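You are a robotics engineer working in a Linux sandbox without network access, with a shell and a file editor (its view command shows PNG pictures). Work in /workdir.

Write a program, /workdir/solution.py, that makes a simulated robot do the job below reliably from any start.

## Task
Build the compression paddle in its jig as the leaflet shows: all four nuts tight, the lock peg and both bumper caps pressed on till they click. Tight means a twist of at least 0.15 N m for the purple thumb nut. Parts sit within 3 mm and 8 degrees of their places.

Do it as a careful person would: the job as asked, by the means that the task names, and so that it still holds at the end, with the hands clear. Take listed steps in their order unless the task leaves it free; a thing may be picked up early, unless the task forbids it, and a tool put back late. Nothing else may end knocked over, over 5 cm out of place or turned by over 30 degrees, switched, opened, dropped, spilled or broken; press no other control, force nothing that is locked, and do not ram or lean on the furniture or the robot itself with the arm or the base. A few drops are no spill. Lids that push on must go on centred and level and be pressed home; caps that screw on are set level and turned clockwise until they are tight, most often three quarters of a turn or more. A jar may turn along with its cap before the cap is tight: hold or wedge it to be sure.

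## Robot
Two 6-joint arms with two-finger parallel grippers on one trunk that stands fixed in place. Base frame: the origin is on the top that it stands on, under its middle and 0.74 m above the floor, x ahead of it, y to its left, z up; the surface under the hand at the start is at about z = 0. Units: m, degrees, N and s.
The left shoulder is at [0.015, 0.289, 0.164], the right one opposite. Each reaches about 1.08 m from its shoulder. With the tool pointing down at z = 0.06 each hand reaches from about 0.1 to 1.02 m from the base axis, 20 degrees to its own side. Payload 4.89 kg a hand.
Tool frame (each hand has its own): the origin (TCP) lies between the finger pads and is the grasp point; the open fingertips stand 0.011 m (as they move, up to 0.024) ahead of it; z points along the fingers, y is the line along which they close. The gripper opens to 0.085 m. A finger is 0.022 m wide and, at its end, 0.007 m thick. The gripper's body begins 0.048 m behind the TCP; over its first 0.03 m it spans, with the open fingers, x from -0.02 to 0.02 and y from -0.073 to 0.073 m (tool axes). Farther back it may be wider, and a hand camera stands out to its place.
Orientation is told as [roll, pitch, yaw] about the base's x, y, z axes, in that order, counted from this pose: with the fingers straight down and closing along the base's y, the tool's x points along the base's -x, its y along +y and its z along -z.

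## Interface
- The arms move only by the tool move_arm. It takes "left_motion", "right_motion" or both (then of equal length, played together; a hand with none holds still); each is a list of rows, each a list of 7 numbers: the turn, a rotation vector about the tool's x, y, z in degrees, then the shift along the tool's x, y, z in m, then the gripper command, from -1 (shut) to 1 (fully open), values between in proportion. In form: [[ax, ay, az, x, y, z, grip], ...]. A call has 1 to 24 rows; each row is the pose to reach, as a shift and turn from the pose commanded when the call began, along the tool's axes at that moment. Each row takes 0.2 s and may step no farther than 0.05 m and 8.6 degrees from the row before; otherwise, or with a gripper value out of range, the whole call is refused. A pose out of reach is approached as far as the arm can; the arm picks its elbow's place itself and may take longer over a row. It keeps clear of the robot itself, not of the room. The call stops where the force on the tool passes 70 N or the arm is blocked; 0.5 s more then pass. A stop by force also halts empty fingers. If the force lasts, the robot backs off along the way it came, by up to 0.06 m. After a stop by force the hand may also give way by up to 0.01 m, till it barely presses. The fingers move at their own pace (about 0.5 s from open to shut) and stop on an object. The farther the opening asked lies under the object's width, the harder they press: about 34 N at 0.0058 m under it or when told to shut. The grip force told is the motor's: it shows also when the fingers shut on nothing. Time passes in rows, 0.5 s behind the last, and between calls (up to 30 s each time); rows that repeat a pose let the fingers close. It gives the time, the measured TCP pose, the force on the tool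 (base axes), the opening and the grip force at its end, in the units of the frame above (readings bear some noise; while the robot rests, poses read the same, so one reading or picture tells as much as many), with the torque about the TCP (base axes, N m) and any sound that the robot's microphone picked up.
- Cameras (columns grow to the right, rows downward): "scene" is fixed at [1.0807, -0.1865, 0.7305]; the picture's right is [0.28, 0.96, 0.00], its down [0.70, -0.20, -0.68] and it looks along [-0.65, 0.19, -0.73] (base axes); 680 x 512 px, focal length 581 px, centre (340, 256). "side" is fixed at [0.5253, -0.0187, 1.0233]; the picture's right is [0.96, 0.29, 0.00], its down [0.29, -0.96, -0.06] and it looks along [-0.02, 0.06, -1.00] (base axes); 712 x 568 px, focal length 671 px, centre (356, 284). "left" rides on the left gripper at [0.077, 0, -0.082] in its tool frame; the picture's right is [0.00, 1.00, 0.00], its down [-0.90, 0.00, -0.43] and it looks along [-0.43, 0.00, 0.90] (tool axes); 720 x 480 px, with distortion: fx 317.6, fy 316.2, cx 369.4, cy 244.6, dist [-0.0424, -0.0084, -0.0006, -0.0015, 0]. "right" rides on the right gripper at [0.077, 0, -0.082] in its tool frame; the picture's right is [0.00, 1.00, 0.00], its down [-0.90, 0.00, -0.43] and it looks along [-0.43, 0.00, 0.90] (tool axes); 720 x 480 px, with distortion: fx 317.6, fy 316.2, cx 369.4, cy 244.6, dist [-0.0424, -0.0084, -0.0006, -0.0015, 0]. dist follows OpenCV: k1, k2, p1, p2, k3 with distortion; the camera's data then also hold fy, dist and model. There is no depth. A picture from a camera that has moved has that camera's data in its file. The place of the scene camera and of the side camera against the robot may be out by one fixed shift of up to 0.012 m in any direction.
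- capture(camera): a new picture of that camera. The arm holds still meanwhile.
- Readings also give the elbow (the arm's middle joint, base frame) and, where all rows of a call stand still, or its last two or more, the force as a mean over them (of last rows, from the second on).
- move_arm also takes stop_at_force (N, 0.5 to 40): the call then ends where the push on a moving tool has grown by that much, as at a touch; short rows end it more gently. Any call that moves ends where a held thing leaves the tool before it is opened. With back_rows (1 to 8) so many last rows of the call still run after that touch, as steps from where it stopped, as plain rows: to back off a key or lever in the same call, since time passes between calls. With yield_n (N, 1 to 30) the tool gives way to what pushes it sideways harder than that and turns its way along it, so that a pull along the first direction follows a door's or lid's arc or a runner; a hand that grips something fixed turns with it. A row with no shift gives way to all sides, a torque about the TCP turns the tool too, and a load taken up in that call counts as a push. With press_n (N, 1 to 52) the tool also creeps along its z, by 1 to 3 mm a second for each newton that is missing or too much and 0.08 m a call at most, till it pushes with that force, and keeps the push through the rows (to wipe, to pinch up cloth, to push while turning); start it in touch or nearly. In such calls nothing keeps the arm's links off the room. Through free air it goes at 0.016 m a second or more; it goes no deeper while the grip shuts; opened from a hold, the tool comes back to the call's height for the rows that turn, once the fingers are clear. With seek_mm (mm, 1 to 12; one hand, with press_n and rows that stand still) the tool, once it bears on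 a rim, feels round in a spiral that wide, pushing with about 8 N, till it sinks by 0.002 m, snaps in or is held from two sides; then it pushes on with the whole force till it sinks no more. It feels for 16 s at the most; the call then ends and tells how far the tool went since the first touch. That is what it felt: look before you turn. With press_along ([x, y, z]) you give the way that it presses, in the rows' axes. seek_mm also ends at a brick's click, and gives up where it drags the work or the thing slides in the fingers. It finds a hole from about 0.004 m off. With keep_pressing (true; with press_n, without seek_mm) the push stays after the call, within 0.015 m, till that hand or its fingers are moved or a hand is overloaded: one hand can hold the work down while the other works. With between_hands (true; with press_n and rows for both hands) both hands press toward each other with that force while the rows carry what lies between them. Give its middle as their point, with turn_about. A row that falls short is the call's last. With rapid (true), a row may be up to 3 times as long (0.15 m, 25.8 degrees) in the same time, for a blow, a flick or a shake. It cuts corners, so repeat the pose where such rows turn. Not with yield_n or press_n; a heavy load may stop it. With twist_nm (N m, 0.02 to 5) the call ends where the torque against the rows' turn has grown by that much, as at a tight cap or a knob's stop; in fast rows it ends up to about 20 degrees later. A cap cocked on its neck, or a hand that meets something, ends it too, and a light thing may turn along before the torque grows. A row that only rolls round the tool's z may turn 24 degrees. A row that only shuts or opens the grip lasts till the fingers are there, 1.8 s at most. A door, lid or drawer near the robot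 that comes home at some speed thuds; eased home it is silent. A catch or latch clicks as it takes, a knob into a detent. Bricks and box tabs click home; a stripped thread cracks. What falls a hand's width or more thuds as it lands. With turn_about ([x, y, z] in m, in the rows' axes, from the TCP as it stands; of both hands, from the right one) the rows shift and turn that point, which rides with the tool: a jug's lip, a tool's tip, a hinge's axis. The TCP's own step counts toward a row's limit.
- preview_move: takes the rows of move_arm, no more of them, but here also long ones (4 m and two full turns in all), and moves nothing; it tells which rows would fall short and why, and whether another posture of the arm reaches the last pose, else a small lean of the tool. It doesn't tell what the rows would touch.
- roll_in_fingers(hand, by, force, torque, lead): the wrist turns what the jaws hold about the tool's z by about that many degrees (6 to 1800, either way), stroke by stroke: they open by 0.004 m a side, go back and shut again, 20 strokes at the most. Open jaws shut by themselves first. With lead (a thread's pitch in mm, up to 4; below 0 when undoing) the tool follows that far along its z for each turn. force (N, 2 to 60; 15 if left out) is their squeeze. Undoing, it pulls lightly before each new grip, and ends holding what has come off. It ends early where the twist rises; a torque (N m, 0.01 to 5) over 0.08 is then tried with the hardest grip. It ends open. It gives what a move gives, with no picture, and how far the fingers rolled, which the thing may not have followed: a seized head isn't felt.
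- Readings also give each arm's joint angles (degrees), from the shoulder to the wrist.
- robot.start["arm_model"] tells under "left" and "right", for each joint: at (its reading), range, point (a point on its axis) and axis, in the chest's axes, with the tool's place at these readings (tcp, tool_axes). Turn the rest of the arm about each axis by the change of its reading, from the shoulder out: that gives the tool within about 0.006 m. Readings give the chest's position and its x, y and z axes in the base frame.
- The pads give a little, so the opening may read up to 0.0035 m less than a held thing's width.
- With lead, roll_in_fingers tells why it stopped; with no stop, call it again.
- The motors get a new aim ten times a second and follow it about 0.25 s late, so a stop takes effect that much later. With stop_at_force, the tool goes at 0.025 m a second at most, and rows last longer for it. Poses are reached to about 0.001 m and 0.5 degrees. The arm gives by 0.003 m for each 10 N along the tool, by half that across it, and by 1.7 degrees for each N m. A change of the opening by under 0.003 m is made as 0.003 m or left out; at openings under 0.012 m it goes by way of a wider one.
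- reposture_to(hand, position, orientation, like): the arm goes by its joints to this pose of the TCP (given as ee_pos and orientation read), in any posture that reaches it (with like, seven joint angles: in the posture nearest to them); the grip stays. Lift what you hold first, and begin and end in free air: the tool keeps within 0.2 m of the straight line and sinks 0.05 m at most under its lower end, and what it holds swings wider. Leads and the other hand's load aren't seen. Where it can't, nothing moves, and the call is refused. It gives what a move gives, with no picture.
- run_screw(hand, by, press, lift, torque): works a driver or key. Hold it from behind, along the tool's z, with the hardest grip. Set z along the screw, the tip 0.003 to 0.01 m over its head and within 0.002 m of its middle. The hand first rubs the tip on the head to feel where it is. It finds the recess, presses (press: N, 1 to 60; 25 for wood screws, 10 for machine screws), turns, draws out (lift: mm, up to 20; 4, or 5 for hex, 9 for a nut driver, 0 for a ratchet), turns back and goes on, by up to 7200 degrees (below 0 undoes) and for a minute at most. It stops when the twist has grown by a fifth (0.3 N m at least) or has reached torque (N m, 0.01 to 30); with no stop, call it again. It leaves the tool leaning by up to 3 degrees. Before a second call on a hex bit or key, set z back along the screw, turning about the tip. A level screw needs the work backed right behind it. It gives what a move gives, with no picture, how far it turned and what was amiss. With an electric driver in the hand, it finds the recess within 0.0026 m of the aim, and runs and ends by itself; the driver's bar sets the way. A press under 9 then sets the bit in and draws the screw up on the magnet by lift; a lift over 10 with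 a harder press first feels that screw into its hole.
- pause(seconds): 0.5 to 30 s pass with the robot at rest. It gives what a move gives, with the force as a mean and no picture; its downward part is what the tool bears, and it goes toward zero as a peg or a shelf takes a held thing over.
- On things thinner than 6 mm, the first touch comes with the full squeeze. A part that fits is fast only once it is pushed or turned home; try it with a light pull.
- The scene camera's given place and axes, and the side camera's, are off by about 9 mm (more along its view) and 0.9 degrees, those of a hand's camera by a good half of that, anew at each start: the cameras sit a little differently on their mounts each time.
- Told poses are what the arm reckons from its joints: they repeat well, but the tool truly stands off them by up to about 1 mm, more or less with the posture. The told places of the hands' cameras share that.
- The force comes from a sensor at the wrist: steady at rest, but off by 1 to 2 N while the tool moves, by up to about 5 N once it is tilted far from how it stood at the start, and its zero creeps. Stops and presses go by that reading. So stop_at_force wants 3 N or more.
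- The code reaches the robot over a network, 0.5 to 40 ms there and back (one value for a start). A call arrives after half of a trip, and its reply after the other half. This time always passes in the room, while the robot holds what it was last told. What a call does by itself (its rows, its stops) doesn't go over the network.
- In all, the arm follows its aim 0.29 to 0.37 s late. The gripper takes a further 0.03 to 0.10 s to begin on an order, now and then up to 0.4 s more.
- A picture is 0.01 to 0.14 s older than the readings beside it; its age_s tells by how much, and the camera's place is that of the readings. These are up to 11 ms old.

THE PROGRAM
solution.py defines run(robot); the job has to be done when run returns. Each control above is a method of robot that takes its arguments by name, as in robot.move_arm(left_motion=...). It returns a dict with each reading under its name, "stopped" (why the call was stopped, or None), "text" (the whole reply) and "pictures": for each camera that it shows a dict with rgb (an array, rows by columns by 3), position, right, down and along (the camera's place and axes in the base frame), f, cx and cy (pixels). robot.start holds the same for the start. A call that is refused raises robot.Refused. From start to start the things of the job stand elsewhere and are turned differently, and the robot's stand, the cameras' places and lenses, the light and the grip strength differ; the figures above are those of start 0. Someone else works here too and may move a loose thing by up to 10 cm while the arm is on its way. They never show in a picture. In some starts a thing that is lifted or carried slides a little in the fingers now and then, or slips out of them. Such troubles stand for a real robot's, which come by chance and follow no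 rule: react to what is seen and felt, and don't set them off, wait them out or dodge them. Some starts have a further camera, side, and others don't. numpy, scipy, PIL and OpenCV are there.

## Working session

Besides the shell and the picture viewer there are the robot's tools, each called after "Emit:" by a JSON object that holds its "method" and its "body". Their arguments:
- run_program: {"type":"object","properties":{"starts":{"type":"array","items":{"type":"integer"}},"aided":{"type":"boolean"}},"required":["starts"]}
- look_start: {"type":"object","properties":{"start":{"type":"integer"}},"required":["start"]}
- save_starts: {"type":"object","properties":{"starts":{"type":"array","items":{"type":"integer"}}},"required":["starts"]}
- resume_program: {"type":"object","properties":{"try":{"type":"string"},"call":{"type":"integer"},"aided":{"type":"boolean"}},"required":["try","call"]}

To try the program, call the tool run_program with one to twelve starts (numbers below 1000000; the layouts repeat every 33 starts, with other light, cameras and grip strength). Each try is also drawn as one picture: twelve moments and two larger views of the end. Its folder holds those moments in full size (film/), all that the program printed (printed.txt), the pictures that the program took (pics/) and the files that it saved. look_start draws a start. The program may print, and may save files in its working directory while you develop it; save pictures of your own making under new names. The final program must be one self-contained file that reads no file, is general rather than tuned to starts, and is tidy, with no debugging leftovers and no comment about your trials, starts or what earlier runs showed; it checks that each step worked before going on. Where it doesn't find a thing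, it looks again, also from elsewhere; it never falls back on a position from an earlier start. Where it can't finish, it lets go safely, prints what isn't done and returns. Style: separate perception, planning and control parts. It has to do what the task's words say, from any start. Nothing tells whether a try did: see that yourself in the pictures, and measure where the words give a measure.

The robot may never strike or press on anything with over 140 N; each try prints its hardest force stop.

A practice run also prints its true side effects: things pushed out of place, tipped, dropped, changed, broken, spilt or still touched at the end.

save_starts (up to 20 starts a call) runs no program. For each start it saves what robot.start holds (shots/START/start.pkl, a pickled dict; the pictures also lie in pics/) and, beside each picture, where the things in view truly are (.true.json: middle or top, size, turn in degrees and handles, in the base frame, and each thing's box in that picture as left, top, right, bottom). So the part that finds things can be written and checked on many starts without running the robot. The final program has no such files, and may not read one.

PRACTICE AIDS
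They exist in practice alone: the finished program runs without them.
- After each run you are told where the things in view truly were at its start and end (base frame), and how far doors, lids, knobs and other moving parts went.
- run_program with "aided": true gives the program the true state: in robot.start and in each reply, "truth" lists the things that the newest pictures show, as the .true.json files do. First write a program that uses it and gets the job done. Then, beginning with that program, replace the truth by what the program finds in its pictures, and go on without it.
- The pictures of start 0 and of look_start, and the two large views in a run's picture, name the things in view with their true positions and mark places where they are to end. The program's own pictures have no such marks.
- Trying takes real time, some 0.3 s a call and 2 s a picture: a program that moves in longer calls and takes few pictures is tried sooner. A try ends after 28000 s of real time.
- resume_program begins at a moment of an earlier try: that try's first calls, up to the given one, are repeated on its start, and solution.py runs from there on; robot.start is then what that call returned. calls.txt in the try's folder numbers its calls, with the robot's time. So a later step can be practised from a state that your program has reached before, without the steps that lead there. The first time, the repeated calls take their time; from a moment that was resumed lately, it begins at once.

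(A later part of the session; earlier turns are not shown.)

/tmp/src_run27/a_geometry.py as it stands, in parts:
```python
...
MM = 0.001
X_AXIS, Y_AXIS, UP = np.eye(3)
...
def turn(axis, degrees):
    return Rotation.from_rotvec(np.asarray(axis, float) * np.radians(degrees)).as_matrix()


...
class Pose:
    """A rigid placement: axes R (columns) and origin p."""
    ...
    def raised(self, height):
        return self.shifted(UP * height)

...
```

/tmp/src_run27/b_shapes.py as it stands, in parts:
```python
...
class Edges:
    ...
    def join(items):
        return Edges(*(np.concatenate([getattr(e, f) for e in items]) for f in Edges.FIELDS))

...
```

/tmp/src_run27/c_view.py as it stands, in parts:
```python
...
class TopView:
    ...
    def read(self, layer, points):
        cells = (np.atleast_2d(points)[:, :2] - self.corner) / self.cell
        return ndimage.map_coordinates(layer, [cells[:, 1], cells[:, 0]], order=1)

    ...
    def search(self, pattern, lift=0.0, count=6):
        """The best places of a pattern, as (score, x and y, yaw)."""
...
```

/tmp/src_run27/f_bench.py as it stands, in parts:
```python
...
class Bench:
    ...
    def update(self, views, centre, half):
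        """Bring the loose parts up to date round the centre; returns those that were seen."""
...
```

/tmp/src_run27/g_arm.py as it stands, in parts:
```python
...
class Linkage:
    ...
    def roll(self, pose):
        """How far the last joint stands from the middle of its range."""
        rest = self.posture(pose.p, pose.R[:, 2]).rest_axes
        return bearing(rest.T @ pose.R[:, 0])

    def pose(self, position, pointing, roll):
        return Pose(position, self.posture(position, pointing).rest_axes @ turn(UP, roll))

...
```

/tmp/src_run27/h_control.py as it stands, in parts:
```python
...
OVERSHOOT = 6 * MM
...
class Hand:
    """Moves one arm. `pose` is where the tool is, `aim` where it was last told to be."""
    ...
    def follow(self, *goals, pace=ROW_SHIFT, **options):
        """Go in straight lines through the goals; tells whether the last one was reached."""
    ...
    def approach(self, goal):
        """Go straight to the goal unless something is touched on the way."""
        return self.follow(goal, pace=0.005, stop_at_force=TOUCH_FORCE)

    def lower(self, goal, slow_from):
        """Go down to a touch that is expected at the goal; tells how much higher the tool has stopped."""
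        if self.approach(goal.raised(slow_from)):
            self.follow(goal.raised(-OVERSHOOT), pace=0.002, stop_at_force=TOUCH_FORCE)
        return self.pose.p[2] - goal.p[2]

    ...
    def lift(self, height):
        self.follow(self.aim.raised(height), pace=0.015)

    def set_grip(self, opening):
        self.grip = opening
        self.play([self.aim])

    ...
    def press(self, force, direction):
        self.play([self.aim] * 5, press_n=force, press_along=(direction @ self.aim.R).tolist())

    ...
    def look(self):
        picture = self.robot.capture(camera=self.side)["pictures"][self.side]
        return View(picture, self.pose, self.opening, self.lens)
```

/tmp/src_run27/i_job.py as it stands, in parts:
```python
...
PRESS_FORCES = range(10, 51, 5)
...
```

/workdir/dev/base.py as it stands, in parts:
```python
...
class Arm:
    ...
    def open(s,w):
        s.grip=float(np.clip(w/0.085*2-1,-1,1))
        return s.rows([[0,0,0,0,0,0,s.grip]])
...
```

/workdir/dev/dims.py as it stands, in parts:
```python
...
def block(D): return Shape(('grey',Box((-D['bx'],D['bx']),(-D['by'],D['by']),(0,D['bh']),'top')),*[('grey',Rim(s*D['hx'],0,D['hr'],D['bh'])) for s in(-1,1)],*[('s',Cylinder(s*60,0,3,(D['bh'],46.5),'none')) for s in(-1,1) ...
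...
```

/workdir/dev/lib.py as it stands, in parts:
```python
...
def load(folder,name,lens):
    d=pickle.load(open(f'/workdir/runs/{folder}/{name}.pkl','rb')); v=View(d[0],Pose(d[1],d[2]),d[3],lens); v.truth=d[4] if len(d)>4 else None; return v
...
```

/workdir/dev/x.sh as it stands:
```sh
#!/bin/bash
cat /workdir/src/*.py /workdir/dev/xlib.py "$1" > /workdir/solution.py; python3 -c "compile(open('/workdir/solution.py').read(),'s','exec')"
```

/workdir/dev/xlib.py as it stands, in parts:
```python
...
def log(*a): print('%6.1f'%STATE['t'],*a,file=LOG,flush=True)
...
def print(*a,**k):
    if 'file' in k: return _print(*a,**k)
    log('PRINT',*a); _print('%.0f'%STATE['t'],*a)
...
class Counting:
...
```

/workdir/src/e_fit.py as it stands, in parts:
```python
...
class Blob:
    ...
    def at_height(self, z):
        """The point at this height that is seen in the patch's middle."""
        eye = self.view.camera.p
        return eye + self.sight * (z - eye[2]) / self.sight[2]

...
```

View /tmp/m.png

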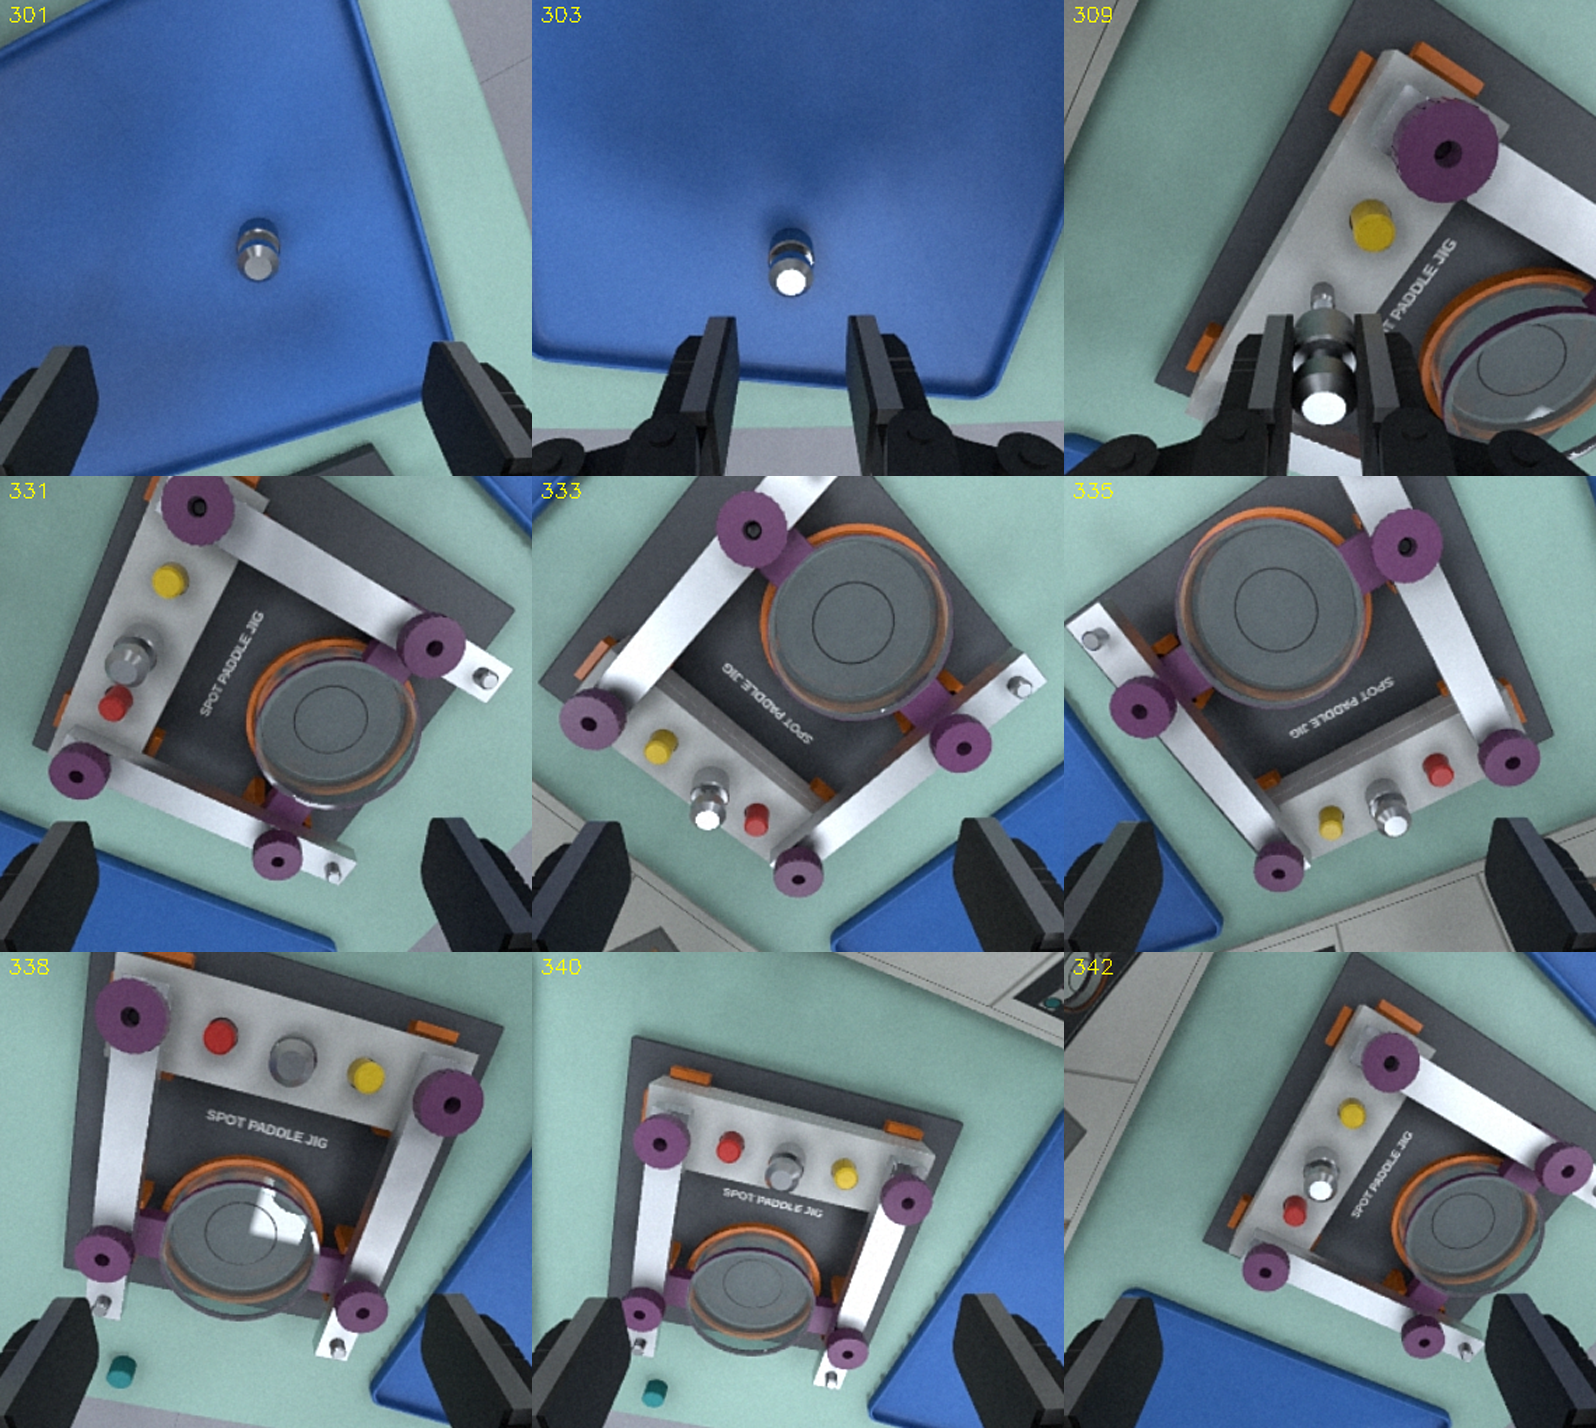

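```bash
cd /workdir && python - <<'E'
import glob,re
for f in sorted(glob.glob('runs/02[2-5]_start*/log.txt')):
    s=open(f).read()
    m=re.search(r'STEP lock peg(.*?)(STEP left cap|\Z)',s,re.S)
    if not m: continue
    t=m.group(1)
    pr=re.findall(r'press (\d+) \[\s*\S+\s+\S+\s+(\S+)\s*\].*clicks (\d)',t)
    lo=re.findall(r'lowered, off goal \[\s*(\S+)\s+(\S+)\s+(\S+?)\s*\]',t)
    rf=re.findall(r'(refit|REFIT FAILED) lock peg.*share (\S+) n(\d+)',t)
    print(f.split('/')[1],[l[2] for l in lo[-2:]],' '.join('%s:%s'%(a,b) for a,b,c in pr),pr[-1][2] if pr else '',[(a[0],b,c) for a,b,c in rf])
E
cat > dev/e21.py <<'E'
def run(robot):
    st=dict(pickle.load(open('/workdir/runs/026_start0/start.pkl','rb')) if os.path.exists('/workdir/runs/026_start0/start.pkl') else pickle.load(open('/workdir/runs/025_start24/start.pkl','rb')))
    st.update({k:v for k,v in robot.start.items() if k!='arm_model' and k!='pictures'})
    h=Hand(Counting(robot,st),'left'); h.arm.flipped=False
    def truth(tag):
        r=robot.capture(camera='scene')
        for t in r['truth']:
            if any(k in t['name'] for k in ('peg','block')): print(tag,t['name'],t['centre'],t['foot_top_z'],t['tilt'])
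    print('touch',h.pose.p*1000,h.force,h.opening)
    truth('held')
    seat=h.pose
    h.set_grip(0.030); h.lift(0.06); truth('let go')
    h.set_grip(0.0)
    tool=Pose([seat.p[0],seat.p[1],0.038+0.030+0.024],seat.R)
    h.follow(tool.raised(0.03))
    print('excess',h.lower(tool,0.0125)*1000,h.force)
    truth('touched')
    for f in PRESS_FORCES:
        h.press(f,-UP); print(f,h.pose.p*1000,h.force,np.round(h.moment*100),h.clicks)
        if f in (20,35,50): truth('p%d'%f)
        if h.clicks: break
    h.follow(tool.raised(0.03),pace=0.015); truth('end')
E
dev/x.sh dev/e21.py; ls runs/026_start0 runs/025_start24 | grep start.pkl; cp -r /tmp/src_run27 /workdir/dev/src_run27
```

```text
022_start10 ['-1.5', '5.4'] 10:96. 15:93.2 1 [('r', '0.93', '361')]
022_start11 ['-1.', '6.2'] 10:97.3 15:96.6 20:95.9 25:91.6 1 [('r', '0.85', '373')]
022_start12 ['-0.2', '6.3'] 10:97.6 15:96.9 20:95.9 25:92.4 1 [('r', '0.87', '359')]
022_start14 ['-1.7', '5.5'] 10:97.3 15:96.3 20:95.8 25:95.1 30:91.3 1 [('r', '0.90', '348')]
022_start15 ['-0.1', '6.2'] 10:98. 15:97.2 20:96.6 25:95.4 30:92.3 1 [('r', '0.88', '374')]
022_start16 ['-1.1', '5.6'] 10:96.3 15:96. 20:92. 1 [('r', '0.84', '363')]
022_start17 ['-0.9', '6.2'] 10:98.1 15:97.7 20:96.3 25:95.7 30:91.9 1 [('r', '0.88', '385')]
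022_start19 ['0.4', '6.'] 10:96.9 15:93.3 1 [('r', '0.75', '330')]
022_start2 ['-0.3', '5.6'] 10:97.3 15:96.5 20:95.3 25:91.7 1 [('r', '0.90', '387')]
022_start3 ['-1.1', '6.1'] 10:97. 15:96.1 20:92.3 1 [('r', '0.91', '392')]
022_start6 ['-0.3', '6.2'] 10:96.9 15:96.7 20:95.7 25:92.1 1 [('r', '0.88', '380')]
022_start8 ['-1.1', '5.4'] 10:96.6 15:95.9 20:91.7 1 [('r', '0.88', '381')]
024_start100 ['0.2', '5.7'] 10:96.8 15:96. 20:92.5 1 [('r', '0.86', '359')]
024_start103 ['-1.6', '5.4'] 10:96.6 15:95.9 20:91.7 1 [('r', '0.81', '348')]
024_start104 ['0.3', '5.5'] 10:97. 15:96.4 20:92.4 1 [('r', '0.78', '340')]
024_start108 ['-0.9', '5.6'] 10:96.2 15:93.3 20:92.6 1 [('r', '0.65', '284')]
024_start112 ['-2.5', '5.8'] 10:97. 15:96. 20:92. 1 [('r', '0.88', '348')]
024_start117 ['-2.2', '4.8'] 10:96.2 15:95.2 20:91.8 1 [('r', '0.86', '377')]
024_start119 ['-1.5', '5.2'] 10:96.8 15:95.5 20:92.2 1 [('r', '0.83', '354')]
024_start120 ['-0.4', '6.2'] 10:97.3 15:97. 20:95.6 25:92.3 1 [('r', '0.73', '319')]
024_start121 ['-2.3', '5.2'] 10:95.4 15:92.2 1 [('r', '0.92', '399')]
024_start122 ['0.', '6.3'] 10:98. 15:97. 20:96. 25:92.2 1 [('r', '0.89', '341')]
024_start99 ['-2.', '5.5'] 10:96.3 15:95.6 20:91.7 1 [('r', '0.85', '370')]
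025_start106 ['-0.7', '5.3'] 10:96.5 15:96.3 20:92.4 1 [('r', '0.84', '325')]
025_start24 ['-2.7', '5.3'] 10:96.2 15:93.5 20:92. 1 [('r', '0.87', '377')]
025_start25 ['-0.9', '6.6'] 10:97.2 15:96.4 20:92.5 1 [('r', '0.90', '392')]
025_start26 ['-1.2', '6.'] 10:97.5 15:96.3 20:95.4 25:91.9 1 [('r', '0.85', '342')]
025_start27 ['-2.3', '5.1'] 10:96. 15:92.6 1 [('r', '0.82', '360')]
025_start28 ['-0.8', '6.3'] 10:97.3 15:96.3 20:95.8 25:92.2 1 [('r', '0.86', '352')]
025_start29 ['-1.6', '5.3'] 10:95.7 15:92.2 1 [('r', '0.91', '400')]
025_start30 ['0.1', '6.7'] 10:98. 15:97.7 20:96.3 25:95.6 30:91.9 1 [('r', '0.85', '366')]
025_start31 ['-2.4', '4.8'] 10:94.4 15:91.9 1 [('r', '0.84', '364')]
025_start32 ['-1.4', '6.'] 10:95.5 15:92.3 1 [('r', '0.87', '348')]
025_start5 ['0.1', '6.4'] 10:97.5 15:97.1 20:96.2 25:91.9 1 [('r', '0.81', '349')]
025_start7 ['-1.5', '6.1'] 10:97.2 15:96.1 20:92.6 1 [('r', '0.76', '329')]
start.pkl
```

Emit:
{"method": "resume_program", "body": {"try": "027_start1000", "call": 269, "aided": true}}

```text
start 1000: the program ran to its end; ended at 1119 s after 16 calls; force stops 0; side effects: none; picture: runs/028_start1000/film.png
truly, at the start (base frame, m): black paddle jig middle [0.354, -0.056, 0.018], turned 135.0 degrees; grey carrier block middle [0.482, -0.301, 0.027], turned 136.0 degrees; clear spot cup middle [0.137, 0.085, 0.027], turned 127.0 degrees; silver side arm middle [0.522, -0.239, 0.014], turned -134.0 degrees; red coding pin middle [0.453, 0.084, 0.012], turned -33.0 degrees; silver side arm middle [0.562, -0.197, 0.014], turned -134.0 degrees; yellow coding pin middle [0.665, -0.16, 0.016], turned -60.0 degrees; purple thumb nut middle [0.262, 0.098, 0.011], turned 127.0 degrees; purple thumb nut middle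 [0.214, 0.121, 0.011], turned 77.0 degrees; purple thumb nut middle [0.316, 0.139, 0.011], turned 127.0 degrees; purple thumb nut middle [0.15, 0.188, 0.011], turned 76.0 degrees; teal bumper cap middle [0.746, -0.252, 0.007], turned 131.0 degrees; teal bumper cap middle [0.51, 0.027, 0.007], turned -123.0 degrees; steel lock peg middle [0.265, 0.224, 0.013], turned -33.0 degrees; paddle leaflet middle [0.181, -0.245, 0.133], turned 130.0 degrees; paddle arm tray middle [0.55, -0.231, 0.006], turned 136.0 degrees
truly, at the end (base frame, m): black paddle jig middle [0.353, -0.057, 0.018], turned 135.0 degrees; grey carrier block middle [0.314, -0.098, 0.033], turned 135.0 degrees; clear spot cup middle [0.384, -0.026, 0.033], turned 135.0 degrees; silver side arm middle [0.403, -0.093, 0.048], turned 135.0 degrees; red coding pin middle [0.335, -0.118, 0.039], turned 57.0 degrees; silver side arm middle [0.316, -0.009, 0.048], turned 136.0 degrees; yellow coding pin middle [0.292, -0.076, 0.039], turned -135.0 degrees; purple thumb nut middle [0.356, -0.14, 0.057], turned 97.0 degrees; purple thumb nut middle [0.426, -0.068, 0.057], turned 59.0 degrees; purple thumb nut middle [0.271, -0.055, 0.057], turned -164.0 degrees; purple thumb nut middle [0.341, 0.016, 0.057], turned 87.0 degrees; teal bumper cap middle [0.746, -0.252, 0.007], turned 131.0 degrees; teal bumper cap middle [0.51, 0.027, 0.007], turned -123.0 degrees; steel lock peg middle [0.315, -0.098, 0.054], turned 10.0 degrees; paddle leaflet middle [0.181, -0.245, 0.133], turned 130.0 degrees; paddle cup tray middle [0.202, 0.135, 0.006], turned 127.0 degrees
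1104 touch [314.4 -97.9  73.6] [-0.1 -0.5  0.9] 0.018
1104 held grey carrier block [0.314, -0.097, 0.033] [0.01, 0.057] 0
1104 held steel lock peg [0.315, -0.098, 0.06] [0.044, 0.077] 7
1107 let go grey carrier block [0.314, -0.097, 0.033] [0.01, 0.057] 0
1107 let go steel lock peg [0.315, -0.098, 0.06] [0.044, 0.077] 7
1112 excess 6.6999999999999975 [-1.6 -0.2  1.2]
1112 touched grey carrier block [0.314, -0.097, 0.033] [0.01, 0.057] 0
1112 touched steel lock peg [0.315, -0.099, 0.059] [0.043, 0.076] 7
1114 10 [314.7 -97.9  98.3] [-1.   0.1  9.4] [  1. -11.   1.] 0
1116 15 [314.5 -98.2  97.2] [-0.4  0.6 13.7] [ 6. -9.  1.] 0
1117 20 [314.2 -98.3  93.4] [-1.6  1.2 16. ] [13. -7.  1.] 1
1117 p20 grey carrier block [0.314, -0.098, 0.033] [0.01, 0.057] 0
1117 p20 steel lock peg [0.315, -0.098, 0.054] [0.038, 0.071] 7
1119 end grey carrier block [0.314, -0.098, 0.033] [0.01, 0.057] 0
1119 end steel lock peg [0.315, -0.098, 0.054] [0.038, 0.071] 7
```

```bash
cd /workdir && python - <<'E'
import glob,re,pickle
for f in sorted(glob.glob('runs/02[2-5]_start*/log.txt')):
    s=open(f).read()
    m=re.search(r'STEP lock peg(.*?)(STEP left cap|\Z)',s,re.S)
    if not m: continue
    t=m.group(1)
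    it=re.findall(r'in tool (\[.*?\]) tilt (\S+)',t)
    rf=re.findall(r'refit lock peg.*true-est (\[.*?\]) z(\S+) tilt (\S+)',t)
    lo=re.findall(r'lowered, off goal (\[.*?\]) F (\[.*?\])',t)
    sh=pickle.load(open(f.replace('log.txt','shots.pkl'),'rb'))
    last={}
    for x in sh[-4:]:
        for i,tr in enumerate(x['truth'] or []):
            last[tr['name']+str(round(tr['centre'][0],2))+str(round(tr['centre'][1],2))]=(tr['name'],tr.get('tilt'))
    tl=lambda k:[v[1] for v in last.values() if k in v[0]]
    print(f.split('/')[1],it[-1:],lo[-2][0],'| peg',tl('peg'),'cap',tl('cap'),'pin',tl('pin'),'nut',max(tl('nut')),'arm',max(tl('side arm')))
E
```

```text
022_start10 [('[-0.1  0.3  0.1]', '0')] [ 0.3 -0.3 -1.5] | peg [0] cap [1, 0, 0, 0] pin [0, 0, 0] nut 0 arm 0
022_start11 [('[ 0.  -0.3 -0.4]', '0')] [ 0.1 -0.4 -1. ] | peg [0] cap [0, 0, 0] pin [0, 0] nut 0 arm 0
022_start12 [('[-0.7 -0.1  0.5]', '0')] [ 0.5 -0.2 -0.2] | peg [2, 2] cap [0, 0, 0] pin [0, 180] nut 0 arm 0
022_start14 [('[ 0.3 -0.2 -0.7]', '0')] [ 0.4 -0.7 -1.7] | peg [0] cap [0, 0, 0, 0] pin [0, 0, 0] nut 0 arm 0
022_start15 [('[-0.3 -0.5 -0.6]', '0')] [ 0.1  0.  -0.1] | peg [1] cap [0, 0] pin [0, 0] nut 0 arm 0
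022_start16 [('[-0.3  0.2  0.2]', '0')] [ 0.5 -0.  -1.1] | peg [0] cap [0, 0, 0, 0] pin [0, 0, 0] nut 0 arm 0
022_start17 [('[ 0.3 -0.3  0.7]', '0')] [ 0.4 -0.3 -0.9] | peg [0] cap [0, 0, 0, 0] pin [0, 0, 0] nut 0 arm 0
022_start19 [('[-0.  -0.6  1. ]', '0')] [-0.6 -0.5  0.4] | peg [3] cap [0, 0, 0, 0] pin [0, 0, 0, 0] nut 0 arm 0
022_start2 [('[-0.6  0.5  0.6]', '0')] [ 0.2 -0.  -0.3] | peg [1] cap [0, 0, 0] pin [0, 0, 0, 0] nut 0 arm 0
022_start3 [('[0.3 0.4 0.8]', '0')] [ 0.4 -0.  -1.1] | peg [1] cap [0, 0, 0, 0] pin [0, 0, 0] nut 0 arm 0
022_start6 [('[ 0.6  1.  -0.7]', '0')] [ 0.  -0.2 -0.3] | peg [0] cap [0, 0] pin [0, 0] nut 0 arm 0
022_start8 [('[-0.  -0.4  0.6]', '0')] [ 0.3  0.  -1.1] | peg [0] cap [0, 0] pin [0, 0, 0] nut 0 arm 0
024_start100 [('[-0.2  0.6 -0.1]', '0')] [ 0.3 -0.6  0.2] | peg [2, 2] cap [0, 0, 0] pin [0, 0, 0] nut 0 arm 0
024_start103 [('[-0.2 -0.8 -0.1]', '1')] [ 0.2 -0.2 -1.6] | peg [1, 1] cap [0, 0, 0, 0] pin [0, 0] nut 0 arm 0
024_start104 [('[ 0.7  0.  -0.3]', '0')] [ 0.4 -0.2  0.3] | peg [2] cap [0, 0, 0, 0] pin [0, 0, 0] nut 0 arm 0
024_start108 [('[ 0.4 -0.2  0.6]', '0')] [ 0.7  0.4 -0.9] | peg [4] cap [0, 0, 0, 0] pin [0, 0] nut 0 arm 0
024_start112 [('[ 0.1 -0.4 -1.5]', '0')] [-0.1 -0.2 -2.5] | peg [1, 1] cap [0, 0, 0] pin [0, 0, 0] nut 0 arm 0
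024_start117 [('[ 0.9 -0.3 -0.1]', '0')] [ 0.4  0.1 -2.2] | peg [1] cap [0, 0, 0] pin [0, 0] nut 0 arm 0
024_start119 [('[-0.3 -0.4  0.1]', '0')] [ 0.4 -0.4 -1.5] | peg [1] cap [0, 0, 0, 0] pin [0, 0, 0] nut 0 arm 0
024_start120 [('[-1.1  0.4 -0.2]', '0')] [ 0.4 -0.9 -0.4] | peg [3] cap [0, 0, 0] pin [0, 0] nut 0 arm 0
024_start121 [('[ 0.3  0.7 -0.5]', '0')] [ 0.3 -0.3 -2.3] | peg [1] cap [0, 0, 0] pin [0, 0, 0] nut 0 arm 0
024_start122 [('[-0.3 -0.3  0.4]', '0')] [ 0.5 -0.2  0. ] | peg [1] cap [0, 0, 0, 0, 0] pin [0, 0, 0] nut 0 arm 0
024_start99 [('[ 0.4 -0.2 -0.6]', '0')] [-0.1  0.1 -2. ] | peg [0] cap [0, 0, 0, 0] pin [180, 0, 0] nut 0 arm 0
025_start106 [('[-0.3 -0.4  1.4]', '0')] [ 0.2 -0.6 -0.7] | peg [2] cap [0, 0, 0, 0, 0] pin [0, 0] nut 0 arm 0
025_start24 [('[-0.3  0.6 -0.4]', '0')] [ 0.2 -0.1 -2.7] | peg [1] cap [0, 0, 0, 0] pin [0, 0] nut 0 arm 0
025_start25 [('[-0.2 -0.2  1.1]', '0')] [ 0.7 -0.1 -0.9] | peg [0] cap [0, 0, 0] pin [0, 0] nut 0 arm 0
025_start26 [('[ 0.5 -0.3 -0.2]', '0')] [ 0.6 -0.5 -1.2] | peg [1] cap [0, 0, 0] pin [0, 0] nut 0 arm 0
025_start27 [('[-0.8  0.5  0.4]', '0')] [ 0.  -0.  -2.3] | peg [0] cap [0, 0, 0, 0] pin [0, 0, 0] nut 0 arm 0
025_start28 [('[-1.1 -0.1  0.2]', '0')] [ 0.  -0.3 -0.8] | peg [1] cap [0, 0, 0, 0] pin [0, 0] nut 0 arm 0
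025_start29 [('[-0.2 -0.7 -0. ]', '0')] [ 0.3  0.2 -1.6] | peg [1] cap [0, 0, 0] pin [0, 0] nut 0 arm 0
025_start30 [('[-0.3  0.2  0.5]', '0')] [ 0.9 -0.3  0.1] | peg [1] cap [0, 0, 0] pin [0, 0, 0] nut 0 arm 0
025_start31 [('[ 0.  -0.5  0. ]', '0')] [ 0.  -0.2 -2.4] | peg [1] cap [0, 0, 0] pin [0, 0] nut 0 arm 0
025_start32 [('[-0.4 -0.5 -0. ]', '1')] [-0.3 -0.3 -1.4] | peg [1] cap [0, 0, 0] pin [0, 0] nut 0 arm 0
025_start5 [('[-0.9 -0.6  0.1]', '0')] [ 0.  -0.5  0.1] | peg [3] cap [0, 0, 0, 0] pin [0, 0, 0, 0] nut 0 arm 0
025_start7 [('[ 0.  -0.1 -0.2]', '0')] [ 0.4  0.1 -1.5] | peg [3] cap [0, 0, 0, 0] pin [0, 0] nut 0 arm 0
```

```bash
cd /workdir
cat > dev/pegx.py <<'E'
def setup(robot):
    st=dict(pickle.load(open('/workdir/runs/025_start24/start.pkl','rb')))
    st.update({k:v for k,v in robot.start.items() if k!='arm_model' and k!='pictures'})
    h=Hand(Counting(robot,st),'left'); h.arm.flipped=False
    def truth(tag):
        r=robot.capture(camera='scene')
        for t in r['truth']:
            if 'peg' in t['name']: print(tag,t['centre'],t['foot_top_z'],'tilt',t['tilt'],'| tool',h.pose.p*1000,'F',h.force,'M',np.round(h.moment*100),'w%.1f'%(h.opening*1000),'clicks',h.clicks)
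        return r['truth']
    return h,truth
def press(h,truth,seat):
    h.set_grip(0.030); h.lift(0.04); truth('let go')
    h.set_grip(0.0)
    tool=Pose([seat.p[0],seat.p[1],0.038+0.030+0.024],seat.R)
    h.lower(tool,0.0125)
    for f in PRESS_FORCES:
        h.press(f,-UP)
        if h.clicks: break
    truth('pressed %d'%f)
    h.follow(tool.raised(0.03),pace=0.015); truth('end')
E
cat > /tmp/e.py <<'E'
def run(robot):
    h,truth=setup(robot); seat=h.pose
    t=truth('touch'); print([x for x in t if 'peg' in x['name']]); print('yaw',seat.yaw,'roll',h.arm.roll(seat))
    h.set_grip(0.028); truth('open')
    h.look()
    s=1 if h.arm.roll(seat)<0 else -1
    a=(seat@Pose(R=turn(UP,90*s))).raised(0.003)
    h.follow(seat.raised(0.003)); h.follow(a); truth('rolled'); h.look()
    h.set_grip(0.011); truth('squeezed 90')
    h.set_grip(0.028); truth('open')
    h.follow(seat.raised(0.003)); h.set_grip(0.011); truth('squeezed 0')
    press(h,truth,seat)
E
cat dev/pegx.py /tmp/e.py > dev/e22.py; dev/x.sh dev/e22.py
```

```text
(no output)
```

Emit:
{"method": "resume_program", "body": {"try": "027_start1000", "call": 269, "aided": true}}

```text
start 1000: the program ran to its end; ended at 1132 s after 29 calls; force stops 0; side effects: none; picture: runs/029_start1000/film.png
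truly, at the start (base frame, m): black paddle jig middle [0.354, -0.056, 0.018], turned 135.0 degrees; grey carrier block middle [0.482, -0.301, 0.027], turned 136.0 degrees; clear spot cup middle [0.137, 0.085, 0.027], turned 127.0 degrees; silver side arm middle [0.522, -0.239, 0.014], turned -134.0 degrees; red coding pin middle [0.453, 0.084, 0.012], turned -33.0 degrees; silver side arm middle [0.562, -0.197, 0.014], turned -134.0 degrees; yellow coding pin middle [0.665, -0.16, 0.016], turned -60.0 degrees; purple thumb nut middle [0.262, 0.098, 0.011], turned 127.0 degrees; purple thumb nut middle [0.214, 0.121, 0.011], turned 77.0 degrees; purple thumb nut middle [0.316, 0.139, 0.011], turned 127.0 degrees; purple thumb nut middle [0.15, 0.188, 0.011], turned 76.0 degrees; teal bumper cap middle [0.746, -0.252, 0.007], turned 131.0 degrees; teal bumper cap middle [0.51, 0.027, 0.007], turned -123.0 degrees; steel lock peg middle [0.265, 0.224, 0.013], turned -33.0 degrees; paddle leaflet middle [0.181, -0.245, 0.133], turned 130.0 degrees; paddle arm tray middle [0.55, -0.231, 0.006], turned 136.0 degrees
truly, at the end (base frame, m): black paddle jig middle [0.353, -0.057, 0.018], turned 135.0 degrees; grey carrier block middle [0.313, -0.098, 0.033], turned 135.0 degrees; clear spot cup middle [0.383, -0.026, 0.033], turned 135.0 degrees; silver side arm middle [0.402, -0.093, 0.048], turned 135.0 degrees; red coding pin middle [0.335, -0.118, 0.039], turned 57.0 degrees; silver side arm middle [0.316, -0.01, 0.048], turned 136.0 degrees; yellow coding pin middle [0.292, -0.076, 0.039], turned -135.0 degrees; purple thumb nut middle [0.356, -0.14, 0.057], turned 97.0 degrees; purple thumb nut middle [0.426, -0.068, 0.057], turned 59.0 degrees; purple thumb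 nut middle [0.271, -0.055, 0.057], turned -164.0 degrees; purple thumb nut middle [0.341, 0.016, 0.057], turned 87.0 degrees; teal bumper cap middle [0.746, -0.252, 0.007], turned 131.0 degrees; teal bumper cap middle [0.51, 0.027, 0.007], turned -123.0 degrees; steel lock peg middle [0.313, -0.098, 0.053], turned 9.0 degrees; paddle leaflet middle [0.181, -0.245, 0.133], turned 130.0 degrees; paddle cup tray middle [0.202, 0.135, 0.006], turned 127.0 degrees
1104 touch [0.315, -0.098, 0.06] [0.044, 0.077] tilt 7 | tool [314.4 -97.9  73.6] F [-0.1 -0.5  0.9] M [ 6. -9.  2.] w18.0 clicks 0
1104 [{'name': 'steel lock peg', 'centre': [0.315, -0.098, 0.06], 'size': [0.018, 0.018, 0.03], 'yaw': 10.0, 'tilt': 7, 'foot_top_z': [0.044, 0.077]}]
1104 yaw 165.39999999999998 roll -35.84880213237075
1105 open [0.315, -0.098, 0.06] [0.044, 0.077] tilt 7 | tool [313.3 -98.   73.6] F [-0.5 -0.4  1. ] M [ 7. -8.  2.] w27.5 clicks 0
1110 rolled [0.315, -0.098, 0.06] [0.044, 0.077] tilt 7 | tool [313.5 -97.8  77.1] F [-0.5  0.2  0.7] M [-1. -7.  0.] w27.5 clicks 0
1111 squeezed 90 [0.313, -0.098, 0.061] [0.045, 0.076] tilt 2 | tool [313.4 -97.8  77.1] F [-1.3  0.5  1.2] M [ -2. -10.   0.] w18.0 clicks 0
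1112 open [0.313, -0.097, 0.061] [0.045, 0.076] tilt 3 | tool [314.4 -97.9  77.1] F [-1.3  0.4  1.2] M [ -5. -18.   0.] w27.5 clicks 0
1116 squeezed 0 [0.313, -0.098, 0.061] [0.045, 0.076] tilt 3 | tool [314.3 -98.   76.9] F [-0.9  0.1  1.2] M [ -3. -14.   0.] w18.0 clicks 0
1119 let go [0.313, -0.098, 0.061] [0.045, 0.077] tilt 3 | tool [314.  -97.9 117. ] F [-0.7  0.3  0.8] M [ -2. -10.  -1.] w29.5 clicks 0
1129 pressed 25 [0.314, -0.098, 0.053] [0.038, 0.068] tilt 0 | tool [315.3 -98.2  92.1] F [ 1.2  4.7 24. ] M [11. -5.  1.] w0.0 clicks 1
1132 end [0.313, -0.098, 0.053] [0.038, 0.068] tilt 0 | tool [314.5 -97.8 122.8] F [-1.   0.4  0.6] M [ -4. -14.  -1.] w0.0 clicks 1
```

```bash
cd /workdir && cat > /tmp/e.py <<'E'
def run(robot):
    h,truth=setup(robot); seat=h.pose; R=seat.R
    def peg():
        t=[t for t in robot.capture(camera='scene')['truth'] if 'peg' in t['name']]
        return t[0] if t else dict(centre=[0,0,0],tilt=-1,foot_top_z=[0,0])
    def sh(t): return '%d,%d z%d t%d'%(round(t['centre'][0]*1000),round(t['centre'][1]*1000),round(t['foot_top_z'][0]*1000),t['tilt'])
    post=np.array([0.3135,-0.0978]); spot=np.array([0.27,0.10]); R9=R@turn(UP,90)
    def at(xy,z,R=R): return Pose([xy[0],xy[1],z],R)
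    def regrip_on_post():
        h.set_grip(0.028); h.follow(at(post,0.077,R9)); h.set_grip(0.011)
    def recentre(height):
        h.follow(h.aim.at_height(0.11),at(spot,0.11,h.aim.R),at(spot,0.045,h.aim.R)); h.lower(at(spot,0.004+0.024+0.007,h.aim.R),0.005)
        h.set_grip(0.028); h.follow(at(spot,0.034,R9)); h.set_grip(0.011); h.set_grip(0.028); h.follow(at(spot,0.004+0.024+height,R)); h.set_grip(0.011 if height<0.014 else 0.009)
        h.follow(at(spot,0.12),at(post,0.12))
    regrip_on_post()
    for name,height,force,pace in (('now',0.005,6,0.002),('head',0.017,6,0.002),('soft',0.005,3.5,0.001)):
        for dx,dy in ((0,0),(1,0),(-1,0),(0,1.2),(0,-1.2),(1.7,0),(-1.7,0)):
            recentre(height)
            xy=post+(R@[dx,dy,0])[:2]*MM; goal=at(xy,0.0455+0.024+height)
            h.follow(goal.raised(0.015)); h.approach(goal.raised(0.004)); h.follow(goal.raised(-OVERSHOOT),pace=pace,stop_at_force=force)
            ex=(h.pose.p-goal.p)@R*1000
            h.set_grip(0.028); a=peg()
            h.follow(at(xy,0.077,R9)); h.set_grip(0.011); h.set_grip(0.028); b=peg()
            print(name,dx,dy,'off',ex,'| placed',sh(a),'| squeezed',sh(b))
            if b['tilt']>20 or b['foot_top_z'][0]<0.04: return
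            h.set_grip(0.011)
E
cat dev/pegx.py /tmp/e.py > dev/e23.py; dev/x.sh dev/e23.py
```

```text
(no output)
```

Emit:
{"method": "resume_program", "body": {"try": "027_start1000", "call": 269, "aided": true}}

```text
start 1000: the program ran to its end; ended at 1314 s after 142 calls; force stops 0; side effects: none; picture: runs/030_start1000/film.png
truly, at the start (base frame, m): black paddle jig middle [0.354, -0.056, 0.018], turned 135.0 degrees; grey carrier block middle [0.482, -0.301, 0.027], turned 136.0 degrees; clear spot cup middle [0.137, 0.085, 0.027], turned 127.0 degrees; silver side arm middle [0.522, -0.239, 0.014], turned -134.0 degrees; red coding pin middle [0.453, 0.084, 0.012], turned -33.0 degrees; silver side arm middle [0.562, -0.197, 0.014], turned -134.0 degrees; yellow coding pin middle [0.665, -0.16, 0.016], turned -60.0 degrees; purple thumb nut middle [0.262, 0.098, 0.011], turned 127.0 degrees; purple thumb nut middle [0.214, 0.121, 0.011], turned 77.0 degrees; purple thumb nut middle [0.316, 0.139, 0.011], turned 127.0 degrees; purple thumb nut middle [0.15, 0.188, 0.011], turned 76.0 degrees; teal bumper cap middle [0.746, -0.252, 0.007], turned 131.0 degrees; teal bumper cap middle [0.51, 0.027, 0.007], turned -123.0 degrees; steel lock peg middle [0.265, 0.224, 0.013], turned -33.0 degrees; paddle leaflet middle [0.181, -0.245, 0.133], turned 130.0 degrees; paddle arm tray middle [0.55, -0.231, 0.006], turned 136.0 degrees
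truly, at the end (base frame, m): black paddle jig middle [0.353, -0.057, 0.018], turned 135.0 degrees; grey carrier block middle [0.313, -0.097, 0.033], turned 135.0 degrees; clear spot cup middle [0.383, -0.026, 0.033], turned 135.0 degrees; silver side arm middle [0.402, -0.093, 0.048], turned 135.0 degrees; red coding pin middle [0.334, -0.118, 0.039], turned 57.0 degrees; silver side arm middle [0.315, -0.009, 0.048], turned 135.0 degrees; yellow coding pin middle [0.292, -0.076, 0.039], turned -135.0 degrees; purple thumb nut middle [0.355, -0.14, 0.057], turned 97.0 degrees; purple thumb nut middle [0.426, -0.068, 0.057], turned 59.0 degrees; purple thumb nut middle [0.27, -0.055, 0.057], turned -164.0 degrees; purple thumb nut middle [0.341, 0.017, 0.057], turned 87.0 degrees; teal bumper cap middle [0.746, -0.252, 0.007], turned 131.0 degrees; teal bumper cap middle [0.51, 0.027, 0.007], turned -123.0 degrees; steel lock peg middle [0.378, -0.083, 0.019], turned -94.0 degrees; paddle leaflet middle [0.181, -0.245, 0.133], turned 130.0 degrees; paddle cup tray middle [0.202, 0.135, 0.006], turned 127.0 degrees
1138 now 0 0 off [-0.4 -0.2  0. ] | placed 314,-98 z45 t1 | squeezed 313,-98 z45 t4
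1167 now 1 0 off [-0.7 -0.2 -0.3] | placed 313,-98 z46 t0 | squeezed 312,-98 z45 t2
1197 now -1 0 off [-0. -0.  2.] | placed 314,-98 z46 t0 | squeezed 314,-98 z46 t0
1226 now 0 1.2 off [-0.7 -0.3  0. ] | placed 314,-97 z45 t0 | squeezed 313,-97 z45 t2
1255 now 0 -1.2 off [0.  0.5 1.6] | placed 313,-98 z46 t0 | squeezed 314,-98 z46 t1
1285 now 1.7 0 off [-1.1 -0.2  1. ] | placed 313,-98 z45 t1 | squeezed 311,-97 z44 t4
1314 now -1.7 0 off [-0.5  0.4 -1.4] | placed 378,-83 z7 t94 | squeezed 378,-83 z7 t94
```

```bash
cd /workdir
cat > /tmp/e.py <<'E'
def run(robot):
    h,truth=setup(robot); seat=h.pose; R=seat.R
    def peg():
        T=robot.capture(camera='scene')['truth']; t=[t for t in T if 'peg' in t['name']]; b=[t for t in T if 'block' in t['name']]
        t=dict(t[0]) if t else dict(centre=[0,0,0],tilt=-1,foot_top_z=[0,0]); t['b']=b[0]['centre'] if b else [0,0]
        return t
    def sh(t): return '%d,%d z%d t%d (block %d,%d)'%(round(t['centre'][0]*1000),round(t['centre'][1]*1000),round(t['foot_top_z'][0]*1000),t['tilt'],round(t['b'][0]*1000),round(t['b'][1]*1000))
    post=np.array([0.3134,-0.0976]); spot=np.array([0.27,0.10]); R9=R@turn(UP,90)
    def at(xy,z,R=R): return Pose([xy[0],xy[1],z],R)
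    def recentre(height,held):
        h.follow(h.aim.at_height(0.12),at(spot,0.12,h.aim.R),at(spot,0.04+held,h.aim.R)); h.lower(at(spot,0.004+0.024+held,h.aim.R),0.005)
        h.set_grip(0.028); h.follow(at(spot,0.034,R9)); h.set_grip(0.011); h.set_grip(0.028); h.follow(at(spot,0.004+0.024+height,R)); h.set_grip(0.011)
        h.follow(at(spot,0.12),at(post,0.12))
    held=0.005; height=0.017
    for dx,dy in ((0,0),(1,0),(-1,0),(0,1.2),(0,-1.2),(1.7,0),(-1.7,0),(0,1.8),(0,-1.8),(2.4,0),(-2.4,0),(1.5,1.5),(-1.5,-1.5),(0,2.4),(0,-2.4),(3,0),(-3,0)):
        recentre(height,held); held=height
        xy=post+(R@[dx,dy,0])[:2]*MM; goal=at(xy,0.0455+0.024+height)
        h.follow(goal.raised(0.015)); h.lower(goal,0.004)
        ex=(h.pose.p-goal.p)@R*1000; a=peg()
        h.set_grip(0.028); b=peg()
        print(dx,dy,'off',ex,'| held',sh(a),'| let go',sh(b))
        if b['tilt']>20 or b['foot_top_z'][0]<0.04: return
        h.set_grip(0.011)
E
cat dev/pegx.py /tmp/e.py > dev/e24.py; dev/x.sh dev/e24.py
```

```text
(no output)
```

Emit:
{"method": "resume_program", "body": {"try": "027_start1000", "call": 269, "aided": true}}

```text
start 1000: the program ran to its end; ended at 1227 s after 79 calls; force stops 0; side effects: none; picture: runs/031_start1000/film.png
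truly, at the start (base frame, m): black paddle jig middle [0.354, -0.056, 0.018], turned 135.0 degrees; grey carrier block middle [0.482, -0.301, 0.027], turned 136.0 degrees; clear spot cup middle [0.137, 0.085, 0.027], turned 127.0 degrees; silver side arm middle [0.522, -0.239, 0.014], turned -134.0 degrees; red coding pin middle [0.453, 0.084, 0.012], turned -33.0 degrees; silver side arm middle [0.562, -0.197, 0.014], turned -134.0 degrees; yellow coding pin middle [0.665, -0.16, 0.016], turned -60.0 degrees; purple thumb nut middle [0.262, 0.098, 0.011], turned 127.0 degrees; purple thumb nut middle [0.214, 0.121, 0.011], turned 77.0 degrees; purple thumb nut middle [0.316, 0.139, 0.011], turned 127.0 degrees; purple thumb nut middle [0.15, 0.188, 0.011], turned 76.0 degrees; teal bumper cap middle [0.746, -0.252, 0.007], turned 131.0 degrees; teal bumper cap middle [0.51, 0.027, 0.007], turned -123.0 degrees; steel lock peg middle [0.265, 0.224, 0.013], turned -33.0 degrees; paddle leaflet middle [0.181, -0.245, 0.133], turned 130.0 degrees; paddle arm tray middle [0.55, -0.231, 0.006], turned 136.0 degrees
truly, at the end (base frame, m): black paddle jig middle [0.353, -0.057, 0.018], turned 135.0 degrees; grey carrier block middle [0.314, -0.097, 0.033], turned 135.0 degrees; clear spot cup middle [0.384, -0.026, 0.033], turned 135.0 degrees; silver side arm middle [0.403, -0.093, 0.048], turned 135.0 degrees; red coding pin middle [0.335, -0.118, 0.039], turned 57.0 degrees; silver side arm middle [0.316, -0.009, 0.048], turned 136.0 degrees; yellow coding pin middle [0.292, -0.076, 0.039], turned -135.0 degrees; purple thumb nut middle [0.356, -0.14, 0.057], turned 97.0 degrees; purple thumb nut middle [0.426, -0.068, 0.057], turned 59.0 degrees; purple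 thumb nut middle [0.271, -0.055, 0.057], turned -164.0 degrees; purple thumb nut middle [0.341, 0.016, 0.057], turned 87.0 degrees; teal bumper cap middle [0.746, -0.252, 0.007], turned 131.0 degrees; teal bumper cap middle [0.51, 0.027, 0.007], turned -123.0 degrees; steel lock peg middle [0.319, -0.1, 0.058], turned 10.0 degrees; paddle leaflet middle [0.181, -0.245, 0.133], turned 130.0 degrees; paddle cup tray middle [0.202, 0.135, 0.006], turned 127.0 degrees
1128 0 0 off [-1.  -0.3 -9.8] | held 316,-99 z42 t11 (block 314,-97) | let go 316,-99 z42 t11 (block 314,-97)
1153 1 0 off [-1.2 -0.7 -9.5] | held 316,-99 z41 t12 (block 314,-97) | let go 316,-99 z41 t12 (block 314,-97)
1178 -1 0 off [-0.7 -0.5 -9.3] | held 317,-99 z41 t14 (block 314,-97) | let go 317,-99 z41 t14 (block 314,-97)
1203 0 1.2 off [-0.6 -0.7 -9.1] | held 317,-98 z41 t17 (block 314,-97) | let go 317,-98 z41 t17 (block 314,-97)
1227 0 -1.2 off [-0.8  0.1 -8.4] | held 319,-100 z39 t23 (block 314,-97) | let go 319,-100 z39 t23 (block 314,-97)
```

```bash
cd /workdir && sed -i 's/    held=0.005; height=0.017/    held=0.005; height=0.017; h.grip=0.011/' dev/e24.py && dev/x.sh dev/e24.py && grep -c "h.grip=0.011" solution.py
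```

```text
1
```

Emit:
{"method": "resume_program", "body": {"try": "027_start1000", "call": 269, "aided": true}}

```text
start 1000: the program ran to its end; ended at 1383 s after 178 calls; force stops 0; side effects: none; picture: runs/032_start1000/film.png
truly, at the start (base frame, m): black paddle jig middle [0.354, -0.056, 0.018], turned 135.0 degrees; grey carrier block middle [0.482, -0.301, 0.027], turned 136.0 degrees; clear spot cup middle [0.137, 0.085, 0.027], turned 127.0 degrees; silver side arm middle [0.522, -0.239, 0.014], turned -134.0 degrees; red coding pin middle [0.453, 0.084, 0.012], turned -33.0 degrees; silver side arm middle [0.562, -0.197, 0.014], turned -134.0 degrees; yellow coding pin middle [0.665, -0.16, 0.016], turned -60.0 degrees; purple thumb nut middle [0.262, 0.098, 0.011], turned 127.0 degrees; purple thumb nut middle [0.214, 0.121, 0.011], turned 77.0 degrees; purple thumb nut middle [0.316, 0.139, 0.011], turned 127.0 degrees; purple thumb nut middle [0.15, 0.188, 0.011], turned 76.0 degrees; teal bumper cap middle [0.746, -0.252, 0.007], turned 131.0 degrees; teal bumper cap middle [0.51, 0.027, 0.007], turned -123.0 degrees; steel lock peg middle [0.265, 0.224, 0.013], turned -33.0 degrees; paddle leaflet middle [0.181, -0.245, 0.133], turned 130.0 degrees; paddle arm tray middle [0.55, -0.231, 0.006], turned 136.0 degrees
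truly, at the end (base frame, m): black paddle jig middle [0.353, -0.057, 0.018], turned 135.0 degrees; grey carrier block middle [0.314, -0.097, 0.033], turned 135.0 degrees; clear spot cup middle [0.384, -0.026, 0.033], turned 135.0 degrees; silver side arm middle [0.402, -0.093, 0.048], turned 135.0 degrees; red coding pin middle [0.335, -0.118, 0.039], turned 57.0 degrees; silver side arm middle [0.316, -0.009, 0.048], turned 136.0 degrees; yellow coding pin middle [0.292, -0.076, 0.039], turned -135.0 degrees; purple thumb nut middle [0.356, -0.14, 0.057], turned 97.0 degrees; purple thumb nut middle [0.426, -0.068, 0.057], turned 59.0 degrees; purple thumb nut middle [0.271, -0.055, 0.057], turned -164.0 degrees; purple thumb nut middle [0.341, 0.016, 0.057], turned 87.0 degrees; teal bumper cap middle [0.746, -0.252, 0.007], turned 131.0 degrees; teal bumper cap middle [0.51, 0.027, 0.007], turned -123.0 degrees; steel lock peg middle [0.314, -0.103, 0.058], turned 18.0 degrees; paddle leaflet middle [0.181, -0.245, 0.133], turned 130.0 degrees; paddle cup tray middle [0.202, 0.135, 0.006], turned 127.0 degrees
1129 0 0 off [ 0.1 -0.3  1.5] | held 313,-98 z44 t1 (block 314,-97) | let go 313,-98 z44 t1 (block 314,-97)
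1155 1 0 off [-1.   0.3  0.2] | held 313,-97 z45 t0 (block 314,-97) | let go 313,-97 z45 t0 (block 314,-97)
1186 -1 0 off [-0.9 -0.9 -9.9] | held 314,-98 z43 t4 (block 314,-97) | let go 314,-98 z43 t4 (block 314,-97)
1210 0 1.2 off [ -0.1  -0.5 -10.3] | held 314,-97 z43 t3 (block 314,-97) | let go 314,-97 z43 t3 (block 314,-97)
1235 0 -1.2 off [ -0.3   0.  -10.9] | held 314,-99 z43 t6 (block 314,-97) | let go 314,-99 z43 t6 (block 314,-97)
1259 1.7 0 off [ -0.9  -0.5 -10.8] | held 314,-99 z42 t9 (block 314,-97) | let go 314,-99 z42 t9 (block 314,-97)
1284 -1.7 0 off [ -0.6  -1.  -10.5] | held 314,-100 z42 t11 (block 314,-97) | let go 314,-100 z42 t12 (block 314,-97)
1309 0 1.8 off [ -1.3  -0.3 -10.9] | held 314,-101 z41 t14 (block 314,-97) | let go 314,-101 z41 t15 (block 314,-97)
1334 0 -1.8 off [-0.6 -1.1 -9.7] | held 314,-102 z40 t17 (block 314,-97) | let go 314,-102 z40 t18 (block 314,-97)
1358 2.4 0 off [ -0.7  -0.6 -10.8] | held 314,-102 z40 t19 (block 314,-97) | let go 314,-102 z40 t20 (block 314,-97)
1383 -2.4 0 off [ -0.4  -0.7 -10.7] | held 314,-102 z40 t21 (block 314,-97) | let go 314,-103 z40 t22 (block 314,-97)
```

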